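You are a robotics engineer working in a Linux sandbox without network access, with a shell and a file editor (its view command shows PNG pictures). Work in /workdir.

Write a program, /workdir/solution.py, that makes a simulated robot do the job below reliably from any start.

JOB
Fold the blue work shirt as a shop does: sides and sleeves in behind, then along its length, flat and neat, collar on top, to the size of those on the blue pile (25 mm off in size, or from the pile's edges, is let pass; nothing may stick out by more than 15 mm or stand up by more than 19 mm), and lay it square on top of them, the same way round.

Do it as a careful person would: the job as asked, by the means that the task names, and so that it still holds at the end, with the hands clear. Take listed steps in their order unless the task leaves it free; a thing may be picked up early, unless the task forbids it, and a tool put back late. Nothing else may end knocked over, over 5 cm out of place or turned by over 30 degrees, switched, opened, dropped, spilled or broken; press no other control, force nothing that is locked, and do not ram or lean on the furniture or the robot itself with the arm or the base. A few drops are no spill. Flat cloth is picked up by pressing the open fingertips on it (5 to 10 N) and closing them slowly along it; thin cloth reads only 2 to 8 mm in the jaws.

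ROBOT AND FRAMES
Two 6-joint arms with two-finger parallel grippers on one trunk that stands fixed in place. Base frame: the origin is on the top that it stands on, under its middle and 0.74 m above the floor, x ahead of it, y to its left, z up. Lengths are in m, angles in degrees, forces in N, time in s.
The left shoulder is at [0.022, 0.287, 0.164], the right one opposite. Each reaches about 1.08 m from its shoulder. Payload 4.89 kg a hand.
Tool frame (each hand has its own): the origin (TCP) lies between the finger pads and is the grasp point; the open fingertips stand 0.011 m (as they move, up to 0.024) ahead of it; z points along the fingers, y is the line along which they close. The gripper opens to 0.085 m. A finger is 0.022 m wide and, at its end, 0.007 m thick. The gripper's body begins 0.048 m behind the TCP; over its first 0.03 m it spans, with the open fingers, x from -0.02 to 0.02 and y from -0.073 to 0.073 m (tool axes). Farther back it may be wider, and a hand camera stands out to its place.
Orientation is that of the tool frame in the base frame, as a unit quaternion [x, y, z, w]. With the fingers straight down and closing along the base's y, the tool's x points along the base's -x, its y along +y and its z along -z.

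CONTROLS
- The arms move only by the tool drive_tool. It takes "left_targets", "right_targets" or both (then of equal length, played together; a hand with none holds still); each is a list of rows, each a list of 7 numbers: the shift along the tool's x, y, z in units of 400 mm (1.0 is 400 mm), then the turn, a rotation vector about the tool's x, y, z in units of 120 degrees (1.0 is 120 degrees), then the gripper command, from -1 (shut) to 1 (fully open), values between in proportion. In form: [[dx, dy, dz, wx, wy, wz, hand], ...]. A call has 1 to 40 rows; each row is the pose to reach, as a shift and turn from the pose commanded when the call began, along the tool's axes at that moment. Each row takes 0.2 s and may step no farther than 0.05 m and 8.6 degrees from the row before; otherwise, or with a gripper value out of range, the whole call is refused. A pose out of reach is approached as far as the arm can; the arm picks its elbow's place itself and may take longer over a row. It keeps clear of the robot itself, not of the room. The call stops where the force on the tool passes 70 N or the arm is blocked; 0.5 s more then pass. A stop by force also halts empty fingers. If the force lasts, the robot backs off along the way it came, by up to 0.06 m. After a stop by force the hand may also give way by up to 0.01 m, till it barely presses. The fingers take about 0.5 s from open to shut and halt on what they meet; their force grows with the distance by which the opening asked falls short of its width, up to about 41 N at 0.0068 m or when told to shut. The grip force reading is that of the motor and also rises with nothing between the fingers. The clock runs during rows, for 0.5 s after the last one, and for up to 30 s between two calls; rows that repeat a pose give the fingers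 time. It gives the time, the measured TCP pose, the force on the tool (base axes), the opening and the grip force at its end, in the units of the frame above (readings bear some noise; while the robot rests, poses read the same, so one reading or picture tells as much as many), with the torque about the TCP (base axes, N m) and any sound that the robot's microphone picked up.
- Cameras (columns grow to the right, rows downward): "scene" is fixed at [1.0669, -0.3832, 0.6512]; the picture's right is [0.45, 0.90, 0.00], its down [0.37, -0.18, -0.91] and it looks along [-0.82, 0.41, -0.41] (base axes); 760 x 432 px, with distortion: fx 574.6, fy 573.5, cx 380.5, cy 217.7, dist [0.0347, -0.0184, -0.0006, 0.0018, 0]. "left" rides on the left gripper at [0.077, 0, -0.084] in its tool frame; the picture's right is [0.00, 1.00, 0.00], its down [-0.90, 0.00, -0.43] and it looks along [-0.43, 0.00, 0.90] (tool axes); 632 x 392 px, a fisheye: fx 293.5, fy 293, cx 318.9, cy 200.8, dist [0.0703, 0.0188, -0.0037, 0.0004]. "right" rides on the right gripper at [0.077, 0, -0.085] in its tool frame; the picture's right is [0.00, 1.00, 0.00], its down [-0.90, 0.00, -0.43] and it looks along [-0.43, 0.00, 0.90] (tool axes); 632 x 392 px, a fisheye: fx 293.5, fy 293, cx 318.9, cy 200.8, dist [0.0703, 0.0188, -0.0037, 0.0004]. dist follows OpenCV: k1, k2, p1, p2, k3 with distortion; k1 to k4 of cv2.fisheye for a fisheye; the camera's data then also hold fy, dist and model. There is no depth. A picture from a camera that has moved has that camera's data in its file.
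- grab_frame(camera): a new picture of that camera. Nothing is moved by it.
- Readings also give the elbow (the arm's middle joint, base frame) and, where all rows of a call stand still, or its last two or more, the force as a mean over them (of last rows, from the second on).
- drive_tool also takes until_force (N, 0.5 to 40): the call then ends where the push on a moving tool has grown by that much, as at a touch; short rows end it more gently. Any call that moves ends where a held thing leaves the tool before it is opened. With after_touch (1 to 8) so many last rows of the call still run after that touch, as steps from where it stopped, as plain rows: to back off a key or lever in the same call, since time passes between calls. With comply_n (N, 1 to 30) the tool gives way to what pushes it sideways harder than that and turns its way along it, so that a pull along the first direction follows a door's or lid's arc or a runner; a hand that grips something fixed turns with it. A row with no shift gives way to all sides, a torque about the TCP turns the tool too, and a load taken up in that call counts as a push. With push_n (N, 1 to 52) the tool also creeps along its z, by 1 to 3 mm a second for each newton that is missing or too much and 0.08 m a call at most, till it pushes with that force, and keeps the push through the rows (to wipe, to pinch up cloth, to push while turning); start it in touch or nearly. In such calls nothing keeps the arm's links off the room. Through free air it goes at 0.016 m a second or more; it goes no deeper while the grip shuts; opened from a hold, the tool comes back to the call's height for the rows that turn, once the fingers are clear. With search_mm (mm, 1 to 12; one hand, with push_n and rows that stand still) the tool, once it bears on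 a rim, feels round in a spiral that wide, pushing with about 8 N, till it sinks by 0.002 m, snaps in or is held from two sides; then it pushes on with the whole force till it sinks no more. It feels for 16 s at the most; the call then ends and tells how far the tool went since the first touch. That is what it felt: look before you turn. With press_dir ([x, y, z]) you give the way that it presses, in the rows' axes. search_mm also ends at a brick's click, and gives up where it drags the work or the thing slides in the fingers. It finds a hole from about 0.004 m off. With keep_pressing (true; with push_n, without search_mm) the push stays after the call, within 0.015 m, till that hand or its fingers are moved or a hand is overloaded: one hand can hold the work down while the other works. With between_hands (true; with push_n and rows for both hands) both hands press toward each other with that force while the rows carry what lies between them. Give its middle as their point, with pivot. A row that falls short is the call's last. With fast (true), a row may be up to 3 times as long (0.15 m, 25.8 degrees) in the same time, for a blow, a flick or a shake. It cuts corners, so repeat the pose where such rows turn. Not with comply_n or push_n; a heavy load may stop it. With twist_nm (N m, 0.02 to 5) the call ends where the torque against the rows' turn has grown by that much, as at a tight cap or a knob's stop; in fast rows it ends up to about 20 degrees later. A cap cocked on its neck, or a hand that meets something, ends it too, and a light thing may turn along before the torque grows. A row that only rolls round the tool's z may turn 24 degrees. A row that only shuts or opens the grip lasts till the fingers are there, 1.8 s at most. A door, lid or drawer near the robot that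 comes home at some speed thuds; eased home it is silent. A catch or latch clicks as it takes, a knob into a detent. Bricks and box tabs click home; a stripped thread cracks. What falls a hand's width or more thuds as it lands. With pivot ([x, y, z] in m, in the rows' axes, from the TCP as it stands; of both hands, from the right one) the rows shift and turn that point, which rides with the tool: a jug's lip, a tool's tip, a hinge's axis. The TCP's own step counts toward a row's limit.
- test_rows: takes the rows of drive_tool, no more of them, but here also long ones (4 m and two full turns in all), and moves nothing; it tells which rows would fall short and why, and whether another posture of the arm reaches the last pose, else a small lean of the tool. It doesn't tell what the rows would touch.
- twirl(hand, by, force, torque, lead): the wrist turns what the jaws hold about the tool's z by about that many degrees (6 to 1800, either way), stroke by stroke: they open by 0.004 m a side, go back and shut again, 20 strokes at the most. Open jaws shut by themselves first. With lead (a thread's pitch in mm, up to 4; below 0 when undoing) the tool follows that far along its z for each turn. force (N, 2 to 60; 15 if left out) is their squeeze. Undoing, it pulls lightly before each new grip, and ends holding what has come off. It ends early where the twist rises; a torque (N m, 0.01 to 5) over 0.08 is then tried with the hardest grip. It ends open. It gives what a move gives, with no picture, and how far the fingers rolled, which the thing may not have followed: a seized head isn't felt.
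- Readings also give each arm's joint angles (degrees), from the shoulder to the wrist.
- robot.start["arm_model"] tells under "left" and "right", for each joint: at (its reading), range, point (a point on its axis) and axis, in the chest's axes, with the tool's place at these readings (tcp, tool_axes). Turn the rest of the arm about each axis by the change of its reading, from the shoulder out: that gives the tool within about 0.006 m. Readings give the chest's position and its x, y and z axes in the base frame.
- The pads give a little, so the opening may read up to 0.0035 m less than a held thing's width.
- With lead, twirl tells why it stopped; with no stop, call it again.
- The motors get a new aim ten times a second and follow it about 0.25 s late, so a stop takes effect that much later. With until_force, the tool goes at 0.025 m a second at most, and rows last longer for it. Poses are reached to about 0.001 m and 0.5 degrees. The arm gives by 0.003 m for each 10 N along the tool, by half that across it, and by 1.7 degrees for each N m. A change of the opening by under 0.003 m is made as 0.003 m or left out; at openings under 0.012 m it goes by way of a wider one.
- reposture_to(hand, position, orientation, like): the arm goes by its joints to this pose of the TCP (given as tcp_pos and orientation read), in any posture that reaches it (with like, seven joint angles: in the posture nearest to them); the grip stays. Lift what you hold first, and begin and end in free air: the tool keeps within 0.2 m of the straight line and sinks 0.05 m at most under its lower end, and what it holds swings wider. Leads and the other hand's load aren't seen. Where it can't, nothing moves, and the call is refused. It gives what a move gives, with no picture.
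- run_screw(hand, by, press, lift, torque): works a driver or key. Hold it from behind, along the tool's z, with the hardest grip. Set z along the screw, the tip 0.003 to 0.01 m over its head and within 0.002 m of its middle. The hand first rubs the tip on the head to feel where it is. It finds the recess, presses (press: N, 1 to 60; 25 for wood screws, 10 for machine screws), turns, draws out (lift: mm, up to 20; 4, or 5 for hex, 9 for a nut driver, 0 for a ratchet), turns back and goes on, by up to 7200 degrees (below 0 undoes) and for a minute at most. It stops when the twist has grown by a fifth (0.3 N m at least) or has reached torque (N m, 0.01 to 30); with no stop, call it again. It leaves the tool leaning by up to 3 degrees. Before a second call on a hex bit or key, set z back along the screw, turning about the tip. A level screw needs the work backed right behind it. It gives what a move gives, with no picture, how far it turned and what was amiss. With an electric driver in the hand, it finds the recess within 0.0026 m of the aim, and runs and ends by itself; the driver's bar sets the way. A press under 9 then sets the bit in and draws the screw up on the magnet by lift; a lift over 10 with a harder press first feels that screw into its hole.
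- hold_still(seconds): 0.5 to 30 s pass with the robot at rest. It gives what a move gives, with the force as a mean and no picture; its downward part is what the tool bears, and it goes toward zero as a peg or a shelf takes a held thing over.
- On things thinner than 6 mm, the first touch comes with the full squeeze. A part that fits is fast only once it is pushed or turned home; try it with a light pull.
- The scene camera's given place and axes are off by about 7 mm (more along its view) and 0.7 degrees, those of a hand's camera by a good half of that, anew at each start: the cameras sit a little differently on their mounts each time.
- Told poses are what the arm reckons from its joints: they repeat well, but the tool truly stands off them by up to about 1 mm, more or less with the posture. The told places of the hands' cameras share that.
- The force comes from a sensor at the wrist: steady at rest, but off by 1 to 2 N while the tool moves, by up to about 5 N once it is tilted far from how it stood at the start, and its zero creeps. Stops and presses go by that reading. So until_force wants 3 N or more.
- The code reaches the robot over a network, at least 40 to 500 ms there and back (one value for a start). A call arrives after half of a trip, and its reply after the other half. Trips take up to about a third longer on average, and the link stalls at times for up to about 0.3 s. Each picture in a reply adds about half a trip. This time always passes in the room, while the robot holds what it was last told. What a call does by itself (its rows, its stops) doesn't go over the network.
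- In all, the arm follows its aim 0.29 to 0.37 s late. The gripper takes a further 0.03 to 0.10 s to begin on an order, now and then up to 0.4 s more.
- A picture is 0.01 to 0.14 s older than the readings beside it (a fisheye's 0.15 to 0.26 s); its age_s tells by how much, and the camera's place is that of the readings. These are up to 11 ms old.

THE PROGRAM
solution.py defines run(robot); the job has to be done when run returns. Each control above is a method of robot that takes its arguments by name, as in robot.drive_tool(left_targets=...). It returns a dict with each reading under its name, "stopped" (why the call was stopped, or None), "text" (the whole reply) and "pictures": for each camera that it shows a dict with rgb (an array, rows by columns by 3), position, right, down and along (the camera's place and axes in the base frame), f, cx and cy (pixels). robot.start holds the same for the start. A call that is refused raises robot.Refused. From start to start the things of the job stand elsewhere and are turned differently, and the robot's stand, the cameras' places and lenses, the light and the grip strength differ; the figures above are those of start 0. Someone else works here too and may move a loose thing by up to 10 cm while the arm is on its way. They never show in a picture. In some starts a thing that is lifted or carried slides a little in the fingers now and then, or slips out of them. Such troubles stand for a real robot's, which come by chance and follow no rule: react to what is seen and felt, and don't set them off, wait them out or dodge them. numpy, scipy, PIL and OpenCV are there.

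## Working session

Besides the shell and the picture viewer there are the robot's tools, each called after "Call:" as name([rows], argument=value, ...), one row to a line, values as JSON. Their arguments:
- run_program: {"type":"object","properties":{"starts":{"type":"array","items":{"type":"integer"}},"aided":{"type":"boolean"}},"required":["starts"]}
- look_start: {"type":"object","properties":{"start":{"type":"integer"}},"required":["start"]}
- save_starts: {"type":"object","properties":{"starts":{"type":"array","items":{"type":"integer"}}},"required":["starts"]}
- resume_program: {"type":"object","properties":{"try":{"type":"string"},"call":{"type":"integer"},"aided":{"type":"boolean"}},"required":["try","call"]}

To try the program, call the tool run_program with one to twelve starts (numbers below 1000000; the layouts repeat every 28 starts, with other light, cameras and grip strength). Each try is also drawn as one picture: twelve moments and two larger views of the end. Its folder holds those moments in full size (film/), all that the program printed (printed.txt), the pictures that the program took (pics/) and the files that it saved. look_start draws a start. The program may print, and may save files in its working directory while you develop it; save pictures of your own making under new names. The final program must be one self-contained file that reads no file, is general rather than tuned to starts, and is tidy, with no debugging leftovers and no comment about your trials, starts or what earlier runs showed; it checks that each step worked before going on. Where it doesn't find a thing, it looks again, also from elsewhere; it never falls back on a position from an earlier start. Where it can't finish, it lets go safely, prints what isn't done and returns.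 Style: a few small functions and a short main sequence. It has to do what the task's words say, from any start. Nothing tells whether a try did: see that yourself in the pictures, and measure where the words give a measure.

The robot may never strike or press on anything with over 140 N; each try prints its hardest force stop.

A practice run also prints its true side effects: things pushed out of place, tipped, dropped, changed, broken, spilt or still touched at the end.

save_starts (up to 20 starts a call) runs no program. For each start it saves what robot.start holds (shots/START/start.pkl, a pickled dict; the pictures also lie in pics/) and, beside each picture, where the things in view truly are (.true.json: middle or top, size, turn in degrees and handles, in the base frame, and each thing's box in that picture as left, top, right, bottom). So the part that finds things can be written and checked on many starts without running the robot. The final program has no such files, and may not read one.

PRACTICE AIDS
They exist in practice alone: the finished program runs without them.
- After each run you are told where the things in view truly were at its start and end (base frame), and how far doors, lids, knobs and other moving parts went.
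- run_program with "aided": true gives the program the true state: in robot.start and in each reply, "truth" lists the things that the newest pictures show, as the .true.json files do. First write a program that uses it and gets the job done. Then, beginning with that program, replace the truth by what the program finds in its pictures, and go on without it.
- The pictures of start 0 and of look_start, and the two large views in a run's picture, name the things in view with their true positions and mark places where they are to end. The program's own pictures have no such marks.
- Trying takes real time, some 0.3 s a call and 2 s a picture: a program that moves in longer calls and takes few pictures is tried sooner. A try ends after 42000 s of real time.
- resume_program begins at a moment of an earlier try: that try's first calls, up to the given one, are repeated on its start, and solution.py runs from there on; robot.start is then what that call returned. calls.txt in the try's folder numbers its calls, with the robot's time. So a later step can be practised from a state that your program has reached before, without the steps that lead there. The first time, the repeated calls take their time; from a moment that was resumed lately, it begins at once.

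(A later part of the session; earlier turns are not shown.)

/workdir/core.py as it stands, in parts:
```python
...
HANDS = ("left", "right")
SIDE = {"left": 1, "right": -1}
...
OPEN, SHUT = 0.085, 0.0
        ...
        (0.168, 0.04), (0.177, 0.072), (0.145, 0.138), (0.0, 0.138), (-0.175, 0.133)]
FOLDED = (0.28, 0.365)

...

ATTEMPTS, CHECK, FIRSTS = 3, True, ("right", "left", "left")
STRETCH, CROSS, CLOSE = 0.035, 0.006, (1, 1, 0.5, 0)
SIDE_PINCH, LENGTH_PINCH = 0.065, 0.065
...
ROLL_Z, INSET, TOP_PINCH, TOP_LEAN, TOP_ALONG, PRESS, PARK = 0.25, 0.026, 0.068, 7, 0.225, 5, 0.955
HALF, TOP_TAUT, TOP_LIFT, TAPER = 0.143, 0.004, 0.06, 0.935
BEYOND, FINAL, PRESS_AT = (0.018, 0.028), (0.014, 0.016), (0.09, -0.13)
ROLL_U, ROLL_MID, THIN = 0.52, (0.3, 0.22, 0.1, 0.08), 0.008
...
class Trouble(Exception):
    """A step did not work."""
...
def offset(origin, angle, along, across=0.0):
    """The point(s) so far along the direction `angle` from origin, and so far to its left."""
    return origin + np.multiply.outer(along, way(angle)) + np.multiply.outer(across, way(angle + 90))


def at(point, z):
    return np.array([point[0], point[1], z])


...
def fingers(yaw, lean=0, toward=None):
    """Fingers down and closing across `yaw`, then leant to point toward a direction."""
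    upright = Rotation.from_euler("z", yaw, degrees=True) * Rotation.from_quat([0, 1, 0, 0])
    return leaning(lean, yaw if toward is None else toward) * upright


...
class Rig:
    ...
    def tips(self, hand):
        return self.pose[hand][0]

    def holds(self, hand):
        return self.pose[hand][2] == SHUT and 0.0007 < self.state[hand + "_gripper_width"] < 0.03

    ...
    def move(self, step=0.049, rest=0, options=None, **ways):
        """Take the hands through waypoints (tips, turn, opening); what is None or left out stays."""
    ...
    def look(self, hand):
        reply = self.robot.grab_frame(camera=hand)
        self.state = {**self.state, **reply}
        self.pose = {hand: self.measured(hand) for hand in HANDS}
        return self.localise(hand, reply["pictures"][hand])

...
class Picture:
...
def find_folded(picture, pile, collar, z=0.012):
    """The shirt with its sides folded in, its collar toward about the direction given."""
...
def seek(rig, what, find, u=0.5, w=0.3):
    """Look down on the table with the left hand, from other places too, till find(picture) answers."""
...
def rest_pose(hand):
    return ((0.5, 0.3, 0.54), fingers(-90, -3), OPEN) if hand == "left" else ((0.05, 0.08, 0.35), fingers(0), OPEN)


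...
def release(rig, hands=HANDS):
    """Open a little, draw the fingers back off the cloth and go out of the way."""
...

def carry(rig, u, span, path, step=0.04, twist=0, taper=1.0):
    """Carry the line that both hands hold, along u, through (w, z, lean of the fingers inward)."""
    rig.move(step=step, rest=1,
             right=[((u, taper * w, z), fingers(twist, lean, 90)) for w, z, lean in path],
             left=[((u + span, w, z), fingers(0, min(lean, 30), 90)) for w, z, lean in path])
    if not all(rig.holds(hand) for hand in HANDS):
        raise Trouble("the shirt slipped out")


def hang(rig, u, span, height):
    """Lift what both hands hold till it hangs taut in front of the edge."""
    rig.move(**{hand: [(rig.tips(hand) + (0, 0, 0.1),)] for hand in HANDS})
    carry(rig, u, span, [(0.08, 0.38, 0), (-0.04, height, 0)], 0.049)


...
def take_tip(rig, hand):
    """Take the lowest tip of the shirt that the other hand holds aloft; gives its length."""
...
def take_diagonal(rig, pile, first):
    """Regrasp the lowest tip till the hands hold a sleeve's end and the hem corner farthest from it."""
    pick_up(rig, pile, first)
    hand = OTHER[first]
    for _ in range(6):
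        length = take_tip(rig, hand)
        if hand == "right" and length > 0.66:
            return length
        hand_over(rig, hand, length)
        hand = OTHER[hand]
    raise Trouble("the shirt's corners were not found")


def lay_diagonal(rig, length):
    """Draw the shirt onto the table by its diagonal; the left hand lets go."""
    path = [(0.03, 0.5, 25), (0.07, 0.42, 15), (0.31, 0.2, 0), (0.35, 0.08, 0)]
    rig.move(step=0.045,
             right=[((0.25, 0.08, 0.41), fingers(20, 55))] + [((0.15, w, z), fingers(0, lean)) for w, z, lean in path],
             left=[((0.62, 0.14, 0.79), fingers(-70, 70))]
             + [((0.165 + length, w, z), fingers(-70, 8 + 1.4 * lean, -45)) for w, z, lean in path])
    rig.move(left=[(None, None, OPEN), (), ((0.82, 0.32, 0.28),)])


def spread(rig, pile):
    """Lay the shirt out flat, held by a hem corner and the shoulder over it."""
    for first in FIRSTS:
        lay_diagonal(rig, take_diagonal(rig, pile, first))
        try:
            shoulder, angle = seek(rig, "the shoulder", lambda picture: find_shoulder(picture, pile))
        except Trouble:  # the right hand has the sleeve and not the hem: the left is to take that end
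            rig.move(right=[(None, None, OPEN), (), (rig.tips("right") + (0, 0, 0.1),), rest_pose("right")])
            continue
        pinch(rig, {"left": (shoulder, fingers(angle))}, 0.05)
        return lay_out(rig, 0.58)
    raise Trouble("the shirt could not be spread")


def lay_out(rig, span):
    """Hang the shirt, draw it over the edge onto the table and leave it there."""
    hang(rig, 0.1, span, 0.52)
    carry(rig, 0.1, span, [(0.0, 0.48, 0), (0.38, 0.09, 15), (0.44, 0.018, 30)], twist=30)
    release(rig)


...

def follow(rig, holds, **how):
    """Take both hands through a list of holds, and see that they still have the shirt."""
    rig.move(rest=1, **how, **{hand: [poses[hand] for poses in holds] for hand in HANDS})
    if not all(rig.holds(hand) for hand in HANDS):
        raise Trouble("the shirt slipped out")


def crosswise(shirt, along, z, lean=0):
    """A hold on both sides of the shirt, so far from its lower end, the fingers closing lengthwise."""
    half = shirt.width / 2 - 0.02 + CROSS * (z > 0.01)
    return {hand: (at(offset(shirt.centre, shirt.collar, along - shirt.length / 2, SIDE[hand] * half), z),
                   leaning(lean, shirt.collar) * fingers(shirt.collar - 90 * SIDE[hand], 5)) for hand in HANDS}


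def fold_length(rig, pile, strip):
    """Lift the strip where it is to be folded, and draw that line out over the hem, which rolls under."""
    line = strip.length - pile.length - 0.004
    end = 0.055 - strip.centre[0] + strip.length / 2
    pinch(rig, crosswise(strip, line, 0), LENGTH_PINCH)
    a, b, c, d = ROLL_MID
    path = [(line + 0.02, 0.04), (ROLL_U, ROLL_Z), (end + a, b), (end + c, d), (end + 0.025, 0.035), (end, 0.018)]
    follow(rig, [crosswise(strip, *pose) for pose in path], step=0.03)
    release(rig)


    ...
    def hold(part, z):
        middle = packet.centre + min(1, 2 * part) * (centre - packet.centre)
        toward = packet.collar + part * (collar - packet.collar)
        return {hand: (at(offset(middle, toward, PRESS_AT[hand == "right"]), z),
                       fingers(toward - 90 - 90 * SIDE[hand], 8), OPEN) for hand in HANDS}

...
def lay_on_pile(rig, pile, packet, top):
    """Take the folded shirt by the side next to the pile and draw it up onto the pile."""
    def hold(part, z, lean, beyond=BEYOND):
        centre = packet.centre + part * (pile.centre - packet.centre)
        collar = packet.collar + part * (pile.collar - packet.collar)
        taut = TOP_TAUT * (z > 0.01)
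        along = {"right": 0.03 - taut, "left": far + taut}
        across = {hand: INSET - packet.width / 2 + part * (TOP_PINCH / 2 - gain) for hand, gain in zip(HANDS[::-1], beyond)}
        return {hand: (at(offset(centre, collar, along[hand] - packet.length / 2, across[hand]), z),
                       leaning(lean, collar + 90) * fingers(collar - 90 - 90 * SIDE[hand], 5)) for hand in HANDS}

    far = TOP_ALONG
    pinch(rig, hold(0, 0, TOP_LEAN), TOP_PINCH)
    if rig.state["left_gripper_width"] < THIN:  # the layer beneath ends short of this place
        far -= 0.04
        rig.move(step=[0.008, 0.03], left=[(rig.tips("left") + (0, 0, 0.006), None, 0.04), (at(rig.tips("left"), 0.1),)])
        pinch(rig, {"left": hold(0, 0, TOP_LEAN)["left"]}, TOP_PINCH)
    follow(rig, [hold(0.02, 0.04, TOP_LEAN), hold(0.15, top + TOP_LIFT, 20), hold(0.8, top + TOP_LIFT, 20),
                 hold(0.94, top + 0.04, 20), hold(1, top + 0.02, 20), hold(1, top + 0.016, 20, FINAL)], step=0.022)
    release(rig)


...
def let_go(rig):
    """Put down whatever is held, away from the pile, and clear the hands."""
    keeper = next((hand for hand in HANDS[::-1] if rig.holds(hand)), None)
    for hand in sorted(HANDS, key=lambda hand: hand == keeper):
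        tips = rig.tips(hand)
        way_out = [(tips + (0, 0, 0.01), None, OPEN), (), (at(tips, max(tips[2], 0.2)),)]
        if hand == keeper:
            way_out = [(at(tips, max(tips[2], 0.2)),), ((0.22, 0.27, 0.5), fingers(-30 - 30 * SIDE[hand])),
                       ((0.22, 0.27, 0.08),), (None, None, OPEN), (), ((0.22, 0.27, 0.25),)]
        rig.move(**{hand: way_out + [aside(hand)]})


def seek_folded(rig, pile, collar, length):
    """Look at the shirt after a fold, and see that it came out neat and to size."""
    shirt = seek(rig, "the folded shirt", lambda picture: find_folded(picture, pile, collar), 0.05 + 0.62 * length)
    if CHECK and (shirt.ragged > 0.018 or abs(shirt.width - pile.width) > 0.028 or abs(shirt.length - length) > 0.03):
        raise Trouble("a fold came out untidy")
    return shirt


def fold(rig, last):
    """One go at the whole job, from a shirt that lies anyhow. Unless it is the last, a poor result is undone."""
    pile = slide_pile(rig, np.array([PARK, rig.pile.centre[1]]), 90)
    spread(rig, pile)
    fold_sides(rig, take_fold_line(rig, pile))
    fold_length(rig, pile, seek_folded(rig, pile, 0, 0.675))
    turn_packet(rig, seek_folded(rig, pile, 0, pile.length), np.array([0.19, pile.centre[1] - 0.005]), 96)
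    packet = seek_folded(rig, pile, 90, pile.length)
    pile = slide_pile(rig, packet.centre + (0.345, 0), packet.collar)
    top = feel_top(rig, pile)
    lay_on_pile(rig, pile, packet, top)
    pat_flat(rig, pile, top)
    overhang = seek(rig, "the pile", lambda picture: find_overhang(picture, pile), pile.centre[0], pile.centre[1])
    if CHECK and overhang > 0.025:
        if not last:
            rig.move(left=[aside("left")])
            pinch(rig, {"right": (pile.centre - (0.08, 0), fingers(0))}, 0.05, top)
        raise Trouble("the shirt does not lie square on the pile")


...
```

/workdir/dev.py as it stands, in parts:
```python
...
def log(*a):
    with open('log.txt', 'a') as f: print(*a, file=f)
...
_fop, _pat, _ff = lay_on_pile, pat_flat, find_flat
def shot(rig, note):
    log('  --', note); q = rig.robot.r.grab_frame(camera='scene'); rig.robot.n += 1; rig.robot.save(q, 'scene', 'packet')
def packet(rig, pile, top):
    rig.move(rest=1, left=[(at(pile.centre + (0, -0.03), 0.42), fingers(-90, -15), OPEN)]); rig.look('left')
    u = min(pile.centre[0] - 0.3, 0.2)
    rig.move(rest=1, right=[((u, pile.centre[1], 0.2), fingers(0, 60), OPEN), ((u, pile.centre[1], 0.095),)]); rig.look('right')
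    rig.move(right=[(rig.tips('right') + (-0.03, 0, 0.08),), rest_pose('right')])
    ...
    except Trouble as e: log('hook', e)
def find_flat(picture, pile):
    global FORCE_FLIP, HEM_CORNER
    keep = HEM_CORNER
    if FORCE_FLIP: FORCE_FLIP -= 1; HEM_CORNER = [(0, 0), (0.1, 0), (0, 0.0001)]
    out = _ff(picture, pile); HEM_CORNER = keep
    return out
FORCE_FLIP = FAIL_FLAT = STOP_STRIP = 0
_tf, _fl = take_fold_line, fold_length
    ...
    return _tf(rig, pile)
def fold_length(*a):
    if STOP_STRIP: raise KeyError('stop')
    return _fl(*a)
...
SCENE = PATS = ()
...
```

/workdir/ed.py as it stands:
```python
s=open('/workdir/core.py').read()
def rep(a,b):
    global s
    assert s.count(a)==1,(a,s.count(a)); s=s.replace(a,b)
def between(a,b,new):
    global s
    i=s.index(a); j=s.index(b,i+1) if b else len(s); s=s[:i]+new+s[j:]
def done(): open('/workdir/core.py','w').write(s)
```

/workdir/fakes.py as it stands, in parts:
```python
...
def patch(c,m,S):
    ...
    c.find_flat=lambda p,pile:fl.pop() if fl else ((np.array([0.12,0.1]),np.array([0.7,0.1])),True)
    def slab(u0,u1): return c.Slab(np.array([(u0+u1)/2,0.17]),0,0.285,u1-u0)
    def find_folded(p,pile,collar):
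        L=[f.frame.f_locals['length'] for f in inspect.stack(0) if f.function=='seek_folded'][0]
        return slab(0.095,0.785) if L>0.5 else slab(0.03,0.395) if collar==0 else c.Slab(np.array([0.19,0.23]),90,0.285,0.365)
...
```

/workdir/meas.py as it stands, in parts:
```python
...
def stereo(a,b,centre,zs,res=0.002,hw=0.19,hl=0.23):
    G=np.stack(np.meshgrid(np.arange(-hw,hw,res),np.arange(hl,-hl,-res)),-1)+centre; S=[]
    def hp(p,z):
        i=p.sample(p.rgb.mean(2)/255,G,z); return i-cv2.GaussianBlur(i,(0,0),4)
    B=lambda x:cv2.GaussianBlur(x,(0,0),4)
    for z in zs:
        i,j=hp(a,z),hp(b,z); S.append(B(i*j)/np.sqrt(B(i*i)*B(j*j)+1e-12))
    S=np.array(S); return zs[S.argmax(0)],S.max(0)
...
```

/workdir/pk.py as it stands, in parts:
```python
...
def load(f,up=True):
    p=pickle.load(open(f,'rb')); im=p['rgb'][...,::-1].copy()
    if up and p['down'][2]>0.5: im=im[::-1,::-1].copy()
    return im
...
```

```bash
cd /workdir && cp core.py core_v5.py && cat > e.py <<'EOF'
from ed import *
rep('FOLDED = (0.28, 0.365)','FOLDED = (0.282, 0.369)\nSTRIP = (0.265, 0.675)')
rep('ATTEMPTS, CHECK, FIRSTS = 3, True, ("right", "left", "left")','ATTEMPTS, CHECK = 5, True')
rep('STRETCH, CROSS, CLOSE = 0.035, 0.006','STRETCH, CROSS, CLOSE = 0.035, 0.004')
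rep('(0.018, 0.028), (0.014, 0.016), (0.09, -0.13)','(0.018, 0.026), (0.013, 0.012), (0.08, -0.13)')
rep('''def carry(rig, u''','''def follow(rig, **ways):
    """Move both hands, and see that they still have the shirt."""
    rig.move(rest=1, **ways)
    if not all(rig.holds(hand) for hand in HANDS):
        raise Trouble("the shirt slipped out")


def by_hand(holds):
    return {hand: [poses[hand] for poses in holds] for hand in HANDS}


def carry(rig, u''')
between('''    rig.move(step=step, rest=1,
             right=[((u, taper''','\n\ndef hang','''    follow(rig, step=step,
           right=[((u, taper * w, z), fingers(twist, lean, 90)) for w, z, lean in path],
           left=[((u + span, w, z), fingers(0, min(lean, 30), 90)) for w, z, lean in path])
''')
between('def follow(rig, holds','def crosswise','')
rep('follow(rig, [crosswise(strip, *pose) for pose in path], step=0.03)','follow(rig, step=0.03, **by_hand([crosswise(strip, *pose) for pose in path]))')
between('    follow(rig, [hold(0.02','    release(rig)','''    path = [(0.02, 0.04, TOP_LEAN), (0.15, top + TOP_LIFT, 20), (0.8, top + TOP_LIFT, 20),
            (0.94, top + 0.04, 20), (1, top + 0.02, 20), (1, top + 0.016, 20, FINAL)]
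    follow(rig, step=0.022, **by_hand([hold(*pose) for pose in path]))
''')
between('''    rig.move(step=0.045,
             right=[((0.25''','    rig.move(left=[(None, None, OPEN), (), ((0.82','''    follow(rig, step=0.045,
           right=[((0.25, 0.08, 0.41), fingers(20, 55))] + [((0.15, w, z), fingers(0, lean)) for w, z, lean in path],
           left=[((0.62, 0.14, 0.79), fingers(-70, 70))]
           + [((0.165 + length, w, z), fingers(-70, 8 + 1.4 * lean, -45)) for w, z, lean in path])
''')
rep('''    for _ in range(6):
        length = take_tip(rig, hand)
        if hand == "right" and length > 0.66:''','''    for count in range(6):
        length = take_tip(rig, hand)
        if hand == "right" and length > (0.705 if count < 2 else 0.665):''')
rep('for first in FIRSTS:','for first in ("right", "left", "left", "left"):')
rep('line = strip.length - pile.length - 0.004','line = strip.length - pile.length')
rep('''((0.22, 0.27, 0.5), fingers(-30 - 30 * SIDE[hand])),
                       ((0.22, 0.27, 0.08),), (None, None, OPEN), (), ((0.22, 0.27, 0.25),)]''','''((0.2, 0.23, 0.72), fingers(yaw, 45)),
                       ((0.2, 0.23, 0.08), fingers(yaw)), (None, None, OPEN), (), ((0.2, 0.23, 0.25),)]''')
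rep('''        tips = rig.tips(hand)
        way_out''','''        tips, yaw = rig.tips(hand), -50 * SIDE[hand] - rig.angle
        way_out''')
between('def seek_folded','\n\ndef fold(','''def seek_folded(rig, pile, collar, size):
    """Look at the shirt after a fold, and see that it came out neat and to size."""
    shirt = seek(rig, "the folded shirt", lambda picture: find_folded(picture, pile, collar), 0.05 + 0.62 * size[1])
    if CHECK and (shirt.ragged > 0.018 or np.abs(np.subtract((shirt.width, shirt.length), size)).max() > 0.024):
        raise Trouble("a fold came out untidy")
    return shirt
''')
rep('seek_folded(rig, pile, 0, 0.675)','seek_folded(rig, pile, 0, STRIP)')
rep('seek_folded(rig, pile, 0, pile.length)','seek_folded(rig, pile, 0, FOLDED)')
rep('seek_folded(rig, pile, 90, pile.length)','seek_folded(rig, pile, 90, FOLDED)')
done()
EOF
python e.py; sed -i "s/f_locals\['length'\]/f_locals['size'][1]/; s/0,0.285,u1-u0/0,0.28,u1-u0/" fakes.py; for r in 018 019 020 021 022; do python sm.py $r | grep -E "^   F" | awk '$6>0.5{printf "%s/%s/%s ",$5,$6,$7}'; echo; done; cat faults.py; K="OVER=1" python mock.py 6 11
```

```text
0.288/0.668/top 0.287/0.563/top 0.285/0.678/top 0.287/0.578/top 0.290/0.675/top 0.295/0.548/top 0.291/0.669/top 0.291/0.574/top 0.269/0.681/top 0.284/0.675/top 
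0.278/0.681/top 0.273/0.678/top 0.270/0.667/top 0.278/0.680/top 
0.288/0.673/0.009 0.273/0.672/0.013 0.275/0.677/0.008 0.285/0.666/0.013 
0.264/0.671/0.013 0.268/0.679/0.008 0.258/0.681/0.010 0.254/0.681/0.006 0.260/0.684/0.012 
import sys,io,contextlib,importlib,core,mock,re
lose=sys.argv[2] if len(sys.argv)>2 else ''
for n in range(int(sys.argv[3]) if len(sys.argv)>3 else 8,72):
    importlib.reload(core); vars(core).update(FAULT=n,FROM=n+1,TO=n+4)
    h0=core.Rig.holds
    core.Rig.holds=lambda s,h:h0(s,h) and not(h==lose and s.robot.n>=n and s.robot.n<=n+1)
    class Done(Exception): pass
    l0=core.let_go
    def lg(rig): l0(rig); core.seek_pile(rig,0.9); raise Done
    core.let_go=lg
    o=io.StringIO()
    with contextlib.redirect_stdout(o):
        try: mock.dry(int(sys.argv[1]))
        except Done: pass
    L=o.getvalue().split('\n'); B=[l for l in L if re.match('BAD|NEAR|STEP',l) and ('let_go' in l or 'seek_pile' in l)]
    if B: print(n,[l for l in L if 'fault at' in l][0][12:],*B,sep='\n     ')
NEAR fold:725>spread:604>lay_out:611>carry:439>follow:428 {'pole right': (0.015, 21)} of 22
NEAR fold:725>spread:604>lay_out:612>release:423 {'pole right': (0.018, 3)} of 21
NEAR fold:727>fold_length:651>follow:428 {'pole left': (0.016, 35)} of 36
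NEAR fold:727>fold_length:652>release:423 {'pole left': (0.018, 1)} of 21
Starting afresh: the shirt does not lie square on the pile
NEAR fold:725>spread:604>lay_out:611>carry:439>follow:428 {'pole right': (0.015, 21)} of 22
NEAR fold:725>spread:604>lay_out:612>release:423 {'pole right': (0.018, 3)} of 21
NEAR fold:727>fold_length:651>follow:428 {'pole left': (0.016, 35)} of 36
NEAR fold:727>fold_length:652>release:423 {'pole left': (0.018, 1)} of 21
start 6 calls 146 time 472 {'survey': 4, 'seek_pile>seek': 2, 'fold>slide_pile': 77, 'fold>spread': 131, 'fold>take_fold_line': 14, 'fold>fold_sides': 37, 'fold>seek_folded': 10, 'fold>fold_length': 38, 'fold>turn_packet': 29, 'fold>feel_top': 16, 'fold>lay_on_pile': 46, 'fold>pat_flat': 28, 'fold>seek': 6, 'fold': 2, 'fold>pinch': 6, 'let_go': 12, 'slide_pile>seek_pile': 5, 'slide_pile': 10}
Starting afresh: the shirt does not lie square on the pile
start 11 calls 146 time 473 {'survey': 4, 'seek_pile>seek': 2, 'fold>slide_pile': 77, 'fold>spread': 132, 'fold>take_fold_line': 14, 'fold>fold_sides': 37, 'fold>seek_folded': 10, 'fold>fold_length': 38, 'fold>turn_packet': 29, 'fold>feel_top': 16, 'fold>lay_on_pile': 46, 'fold>pat_flat': 28, 'fold>seek': 6, 'fold': 2, 'fold>pinch': 6, 'let_go': 12, 'slide_pile>seek_pile': 5, 'slide_pile': 10}
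```

```bash
cd /workdir && (timeout 280 python faults.py 6 > /tmp/f1.txt 2>&1 & timeout 280 python faults.py 6 right > /tmp/f2.txt 2>&1; wait; cat /tmp/f1.txt; echo ----; cat /tmp/f2.txt) | cut -c1-200 | head -80
```

```text
27
     fold:725>spread:604>lay_out:611>carry:439>follow:428
     NEAR let_go:711 {'pole right': (0.015, 1)} of 16
40
     fold:727>fold_length:651>follow:428
     NEAR let_go:711 {'pole left': (0.017, 2)} of 23
----
27
     fold:725>spread:604>lay_out:611>carry:439>follow:428
     NEAR let_go:711 {'pole right': (0.01, 1)} of 16
40
     fold:727>fold_length:651>follow:428
     NEAR let_go:711 {'pole left': (0.016, 1)} of 17
```

```bash
cd /workdir && python - <<'EOF'
s=open('dev.py').read()
i=s.index('def packet(rig'); j=s.index('def find_flat(picture')
s=s[:i]+'''def stereo(rig, c):
    for du in (-0.07, 0.07):
        rig.move(rest=2, left=[(at(c + (du, -0.0), 0.34), fingers(-90, -15), OPEN)]); rig.look('left')
def packet(rig, pile, top, phase):
    if phase == 0: return stereo(rig, pile.centre)
    stereo(rig, pile.centre)
    if EXTRA:
        for k, (along, across) in enumerate(EXTRA):
            p = offset(pile.centre, pile.collar, along, across)
            rig.move(step=[0.049, 0.025, 0.049, 0.049, 0.049], left=[(at(p, top + 0.07), fingers(pile.collar - 90), 0.05), (at(p, top + 0.012),), (), (), (at(p, top + 0.07),)])
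            shot(rig, f'extra pat {along} {across}')
        stereo(rig, pile.centre)
    u = min(pile.centre[0] - 0.3, 0.2)
    rig.move(rest=1, right=[((u, pile.centre[1], 0.2), fingers(0, 60), OPEN), ((u, pile.centre[1], 0.095),)]); rig.look('right')
    rig.move(right=[(rig.tips('right') + (-0.03, 0, 0.08),), rest_pose('right')])
def pat_flat(rig, pile, top):
    if FAIL_OVER: return
    packet(rig, pile, top, 0); _pat(rig, pile, top)
    try: packet(rig, pile, top, 1)
    except Trouble as e: log('hook', e)
EXTRA = ()
'''+s[j:]
s=s.replace("FORCE_FLIP = FAIL_FLAT = STOP_STRIP = 0","FORCE_FLIP = FAIL_FLAT = STOP_STRIP = FAIL_STRIP = FAIL_PACKET = FAIL_OVER = 0")
s=s.replace('''def fold_length(*a):
''','''_fo = find_overhang
def find_overhang(*a):
    global FAIL_OVER
    out = _fo(*a)
    if FAIL_OVER: FAIL_OVER = 0; return 0.05
    return out
def lay_on_pile(*a):
    global FAIL_PACKET
    if FAIL_PACKET: FAIL_PACKET = 0; raise Trouble('forced')
    return _fop(*a)
def fold_length(*a):
    global FAIL_STRIP
    if FAIL_STRIP: FAIL_STRIP = 0; raise Trouble('forced')
''')
open('dev.py','w').write(s)
EOF
cat > lanes.py <<'EOF'
GRID9 = [(al, ac) for ac in (-0.05, 0.05) for al in (0.09, 0.02, -0.06, -0.16)]
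COMMON = dict(SCENE=(), ATTEMPTS=2, EXTRA=GRID9)
LANES = {
    266: dict(FAIL_OVER=1, EXTRA=()),
    267: dict(FAIL_PACKET=1, EXTRA=()),
    268: dict(FAIL_STRIP=1, EXTRA=()),
}
EOF
cat mk.sh; ./mk.sh; python -c "import solution" && python - <<'EOF'
import glob,json,pickle,numpy as np
for i in range(28):
    try: s=pickle.load(open(f'/workdir/shots/{i}/start.pkl','rb'))
    except Exception as e: print(i,'-'); continue
    T={t['name']:t for f in glob.glob(f'/workdir/shots/{i}/**/*.true.json',recursive=True) for t in (lambda x:x if isinstance(x,list) else x.get('things',[]))(json.load(open(f)))}
    print(i,{k:(v.get('centre'),v.get('yaw_deg',v.get('turn'))) for k,v in T.items() if 'shirt' in k})
EOF
```

```text
#!/bin/bash
cat core.py dev.py lanes.py > solution.py; python -c "import solution"
0 {'blue work shirt': ([0.219, 0.003, 0.045], None), 'folded blue work shirt': ([0.537, 0.307, 0.009], None)}
1 {'blue work shirt': ([0.283, -0.019, 0.045], None), 'folded blue work shirt': ([0.618, 0.305, 0.009], None)}
2 {'blue work shirt': ([0.339, -0.027, 0.045], None), 'folded blue work shirt': ([0.724, 0.425, 0.009], None)}
3 {'blue work shirt': ([0.331, -0.038, 0.045], None), 'folded blue work shirt': ([0.59, 0.263, 0.009], None)}
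4 {'blue work shirt': ([0.319, 0.046, 0.045], None), 'folded blue work shirt': ([0.628, 0.366, 0.009], None)}
5 {'blue work shirt': ([0.217, 0.201, 0.045], None), 'folded blue work shirt': ([0.254, 0.677, 0.009], None)}
6 {'blue work shirt': ([0.365, 0.058, 0.045], None), 'folded blue work shirt': ([0.667, 0.437, 0.009], None)}
7 {'blue work shirt': ([0.273, 0.007, 0.045], None), 'folded blue work shirt': ([0.63, 0.399, 0.009], None)}
8 {'blue work shirt': ([0.306, -0.031, 0.045], None), 'folded blue work shirt': ([0.677, 0.35, 0.009], None)}
9 {'blue work shirt': ([0.43, 0.051, 0.045], None), 'folded blue work shirt': ([0.719, 0.401, 0.009], None)}
10 {'blue work shirt': ([0.251, -0.076, 0.045], None), 'folded blue work shirt': ([0.512, 0.292, 0.009], None)}
11 {'blue work shirt': ([0.354, -0.043, 0.045], None), 'folded blue work shirt': ([0.722, 0.352, 0.009], None)}
12 {'blue work shirt': ([0.286, 0.141, 0.045], None), 'folded blue work shirt': ([0.284, 0.666, 0.009], None)}
13 {'blue work shirt': ([0.363, 0.023, 0.045], None), 'folded blue work shirt': ([0.654, 0.386, 0.009], None)}
14 {'blue work shirt': ([0.27, -0.083, 0.045], None), 'folded blue work shirt': ([0.612, 0.379, 0.009], None)}
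15 {'blue work shirt': ([0.385, -0.069, 0.045], None), 'folded blue work shirt': ([0.769, 0.361, 0.009], None)}
16 {'blue work shirt': ([0.404, -0.038, 0.045], None), 'folded blue work shirt': ([0.725, 0.339, 0.009], None)}
17 {'blue work shirt': ([0.326, -0.051, 0.045], None), 'folded blue work shirt': ([0.698, 0.357, 0.009], None)}
18 {'blue work shirt': ([0.239, -0.076, 0.045], None), 'folded blue work shirt': ([0.565, 0.344, 0.009], None)}
19 {'blue work shirt': ([0.331, -0.077, 0.045], None), 'folded blue work shirt': ([0.68, 0.282, 0.029], None)}
20 {'blue work shirt': ([0.363, -0.051, 0.045], None), 'folded blue work shirt': ([0.631, 0.258, 0.009], None)}
21 {'blue work shirt': ([0.323, 0.051, 0.045], None), 'folded blue work shirt': ([0.568, 0.274, 0.009], None)}
22 {'blue work shirt': ([0.206, -0.061, 0.045], None), 'folded blue work shirt': ([0.446, 0.218, 0.009], None)}
23 {'blue work shirt': ([0.275, -0.051, 0.045], None), 'folded blue work shirt': ([0.649, 0.375, 0.009], None)}
24 {'blue work shirt': ([0.34, -0.034, 0.045], None), 'folded blue work shirt': ([0.693, 0.359, 0.009], None)}
25 {'blue work shirt': ([0.286, -0.088, 0.045], None), 'folded blue work shirt': ([0.692, 0.315, 0.009], None)}
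26 {'blue work shirt': ([0.399, -0.008, 0.045], None), 'folded blue work shirt': ([0.577, 0.27, 0.009], None)}
27 {'blue work shirt': ([0.28, -0.022, 0.045], None), 'folded blue work shirt': ([0.608, 0.339, 0.009], None)}
```

Call:
run_program(starts=[266,267,268,270,271,272,274,275,278], aided=true)

```text
start 266: the program ran to its end; ended at 519 s after 187 calls; force stops 0; side effects: none; picture: runs/023_start266/film.png
truly, at the start (base frame, m): blue work shirt middle [0.27, -0.083, 0.045], its own corners (two of the hem, then the upper outer ends) [[0.263, -0.093, 0.055], [0.351, -0.113, 0.002], [0.283, -0.106, 0.001], [0.328, 0.029, 0.001]], the middle of its top edge [0.292, -0.051, 0.004], 13% lying open; folded blue work shirt middle [0.608, 0.367, 0.029], turned 43.0 degrees; folded blue work shirt middle [0.612, 0.379, 0.009], turned 40.0 degrees
truly, at the end (base frame, m): blue work shirt middle [0.286, 0.035, 0.047], its own corners (two of the hem, then the upper outer ends) [[0.258, 0.096, 0.002], [0.245, 0.038, 0.001], [0.272, 0.009, 0.087], [0.268, 0.083, 0.008]], the middle of its top edge [0.228, 0.021, 0.054], 11% lying open
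Starting afresh: the shirt does not lie square on the pile
Not done: the shirt slipped out

start 267: the program ran to its end; ended at 372 s after 130 calls; force stops 0; side effects: none; picture: runs/023_start267/film.png
truly, at the start (base frame, m): blue work shirt middle [0.385, -0.069, 0.045], its own corners (two of the hem, then the upper outer ends) [[0.377, -0.078, 0.055], [0.463, -0.106, 0.002], [0.396, -0.093, 0.001], [0.452, 0.037, 0.001]], the middle of its top edge [0.409, -0.039, 0.004], 13% lying open; folded blue work shirt middle [0.767, 0.351, 0.029], turned 45.0 degrees; folded blue work shirt middle [0.769, 0.361, 0.009], turned 43.0 degrees
truly, at the end (base frame, m): blue work shirt middle [0.303, -0.035, 0.043], its own corners (two of the hem, then the upper outer ends) [[0.319, -0.026, 0.115], [0.333, -0.105, 0.004], [0.379, -0.106, 0.001], [0.219, 0.039, 0.012]], the middle of its top edge [0.268, -0.038, 0.002], 12% lying open
Starting afresh: forced
Not done: stopped in row 13 (left hand): the arm was blocked (forearm on something outside); the commanded pose is now the measured one

start 268: the program ran to its end; ended at 306 s after 116 calls; force stops 0; side effects: none; picture: runs/023_start268/film.png
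truly, at the start (base frame, m): blue work shirt middle [0.404, -0.038, 0.045], its own corners (two of the hem, then the upper outer ends) [[0.397, -0.048, 0.055], [0.486, -0.065, 0.002], [0.418, -0.061, 0.001], [0.458, 0.076, 0.001]], the middle of its top edge [0.425, -0.005, 0.004], 13% lying open; folded blue work shirt middle [0.719, 0.329, 0.029], turned 37.0 degrees; folded blue work shirt middle [0.725, 0.339, 0.009], turned 34.0 degrees
truly, at the end (base frame, m): blue work shirt middle [0.354, -0.026, 0.046], its own corners (two of the hem, then the upper outer ends) [[0.305, -0.059, 0.024], [0.289, 0.022, 0.001], [0.344, -0.024, 0.001], [0.368, -0.069, 0.088]], the middle of its top edge [0.362, -0.14, 0.025], 12% lying open
Starting afresh: forced
Not done: stopped in row 12 (left hand): the arm was blocked (forearm on something outside); the commanded pose is now the measured one

start 270: the program ran to its end; ended at 293 s after 122 calls; force stops 0; side effects: none; picture: runs/023_start270/film.png
truly, at the start (base frame, m): blue work shirt middle [0.239, -0.076, 0.045], its own corners (two of the hem, then the upper outer ends) [[0.231, -0.085, 0.055], [0.315, -0.118, 0.002], [0.249, -0.101, 0.001], [0.312, 0.026, 0.001]], the middle of its top edge [0.265, -0.048, 0.004], 13% lying open; folded blue work shirt middle [0.565, 0.335, 0.029], turned 47.0 degrees; folded blue work shirt middle [0.565, 0.344, 0.009], turned 44.0 degrees
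truly, at the end (base frame, m): blue work shirt middle [0.568, 0.32, 0.051], its own corners (two of the hem, then the upper outer ends) [[0.426, 0.335, 0.051], [0.569, 0.409, 0.041], [0.495, 0.336, 0.064], [0.519, 0.406, 0.041]], the middle of its top edge [0.437, 0.453, 0.041], 30% lying open

start 271: the program ran to its end; ended at 318 s after 128 calls; force stops 0; side effects: none; picture: runs/023_start271/film.png
truly, at the start (base frame, m): blue work shirt middle [0.331, -0.077, 0.045], its own corners (two of the hem, then the upper outer ends) [[0.322, -0.084, 0.055], [0.399, -0.131, 0.002], [0.336, -0.103, 0.001], [0.421, 0.011, 0.001]], the middle of its top edge [0.362, -0.053, 0.004], 13% lying open; folded blue work shirt middle [0.68, 0.282, 0.029], turned 39.0 degrees; folded blue work shirt middle [0.687, 0.294, 0.009], turned 36.0 degrees
truly, at the end (base frame, m): blue work shirt middle [0.682, 0.265, 0.05], its own corners (two of the hem, then the upper outer ends) [[0.571, 0.33, 0.043], [0.658, 0.399, 0.045], [0.602, 0.317, 0.055], [0.664, 0.35, 0.051]], the middle of its top edge [0.561, 0.422, 0.041], 30% lying open

start 272: the program ran to its end; ended at 230 s after 86 calls; force stops 2, the hardest at 84 N; side effects: shirt pile was pushed out of place; picture: runs/023_start272/film.png
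truly, at the start (base frame, m): blue work shirt middle [0.363, -0.05, 0.045], its own corners (two of the hem, then the upper outer ends) [[0.352, -0.056, 0.055], [0.421, -0.115, 0.002], [0.364, -0.077, 0.001], [0.466, 0.022, 0.001]], the middle of its top edge [0.397, -0.032, 0.004], 13% lying open; folded blue work shirt middle [0.63, 0.248, 0.029], turned 46.0 degrees; folded blue work shirt middle [0.631, 0.258, 0.009], turned 43.0 degrees
truly, at the end (base frame, m): blue work shirt middle [0.32, -0.04, 0.043], its own corners (two of the hem, then the upper outer ends) [[0.332, -0.066, 0.018], [0.372, -0.032, 0.001], [0.287, -0.058, 0.028], [0.345, -0.029, 0.022]], the middle of its top edge [0.326, -0.036, 0.003], 11% lying open; folded blue work shirt middle [0.855, 0.488, 0.009], turned 44.0 degrees; folded blue work shirt middle [0.856, 0.477, 0.029], turned 46.0 degrees
Starting afresh: stopped in row 4 (left hand): the force on the tool passed its limit at 84 N (the readings are from after the stop); the commanded pose is now the measured one
Not done: the hanging shirt was not found
Not done: stopped in row 4 (left hand): the force on the tool passed its limit at 84 N (the readings are from after the stop); the commanded pose is now the measured one

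start 274: the program ran to its end; ended at 615 s after 226 calls; force stops 0; side effects: shirt pile was pushed out of place; picture: runs/023_start274/film.png
truly, at the start (base frame, m): blue work shirt middle [0.206, -0.061, 0.045], its own corners (two of the hem, then the upper outer ends) [[0.197, -0.068, 0.055], [0.277, -0.11, 0.002], [0.213, -0.087, 0.001], [0.29, 0.033, 0.001]], the middle of its top edge [0.236, -0.035, 0.004], 13% lying open; folded blue work shirt middle [0.442, 0.207, 0.029], turned 43.0 degrees; folded blue work shirt middle [0.446, 0.218, 0.009], turned 41.0 degrees
truly, at the end (base frame, m): blue work shirt middle [0.288, -0.014, 0.049], its own corners (two of the hem, then the upper outer ends) [[0.299, -0.052, 0.001], [0.23, 0.046, 0.002], [0.266, -0.005, 0.092], [0.187, 0.016, 0.01]], the middle of its top edge [0.314, -0.019, 0.131], 12% lying open
Starting afresh: the shirt does not lie square on the pile
Not done: the shirt's corners were not found

start 275: the program ran to its end; ended at 327 s after 122 calls; force stops 0; side effects: none; picture: runs/023_start275/film.png
truly, at the start (base frame, m): blue work shirt middle [0.275, -0.051, 0.045], its own corners (two of the hem, then the upper outer ends) [[0.27, -0.062, 0.055], [0.361, -0.064, 0.002], [0.293, -0.071, 0.001], [0.309, 0.07, 0.001]], the middle of its top edge [0.29, -0.015, 0.004], 13% lying open; folded blue work shirt middle [0.652, 0.372, 0.029], turned 53.0 degrees; folded blue work shirt middle [0.649, 0.375, 0.009], turned 50.0 degrees
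truly, at the end (base frame, m): blue work shirt middle [0.647, 0.365, 0.05], its own corners (two of the hem, then the upper outer ends) [[0.526, 0.398, 0.042], [0.632, 0.497, 0.041], [0.553, 0.374, 0.056], [0.603, 0.449, 0.045]], the middle of its top edge [0.498, 0.493, 0.043], 30% lying open

start 278: the program ran to its end; ended at 310 s after 122 calls; force stops 0; side effects: none; picture: runs/023_start278/film.png
truly, at the start (base frame, m): blue work shirt middle [0.399, -0.008, 0.045], its own corners (two of the hem, then the upper outer ends) [[0.391, -0.018, 0.055], [0.478, -0.044, 0.001], [0.41, -0.033, 0.001], [0.463, 0.099, 0.001]], the middle of its top edge [0.423, 0.022, 0.004], 13% lying open; folded blue work shirt middle [0.581, 0.268, 0.029], turned 55.0 degrees; folded blue work shirt middle [0.577, 0.27, 0.009], turned 52.0 degrees
truly, at the end (base frame, m): blue work shirt middle [0.59, 0.264, 0.05], its own corners (two of the hem, then the upper outer ends) [[0.483, 0.331, 0.045], [0.55, 0.387, 0.041], [0.515, 0.279, 0.063], [0.551, 0.357, 0.049]], the middle of its top edge [0.429, 0.38, 0.041], 30% lying open
```

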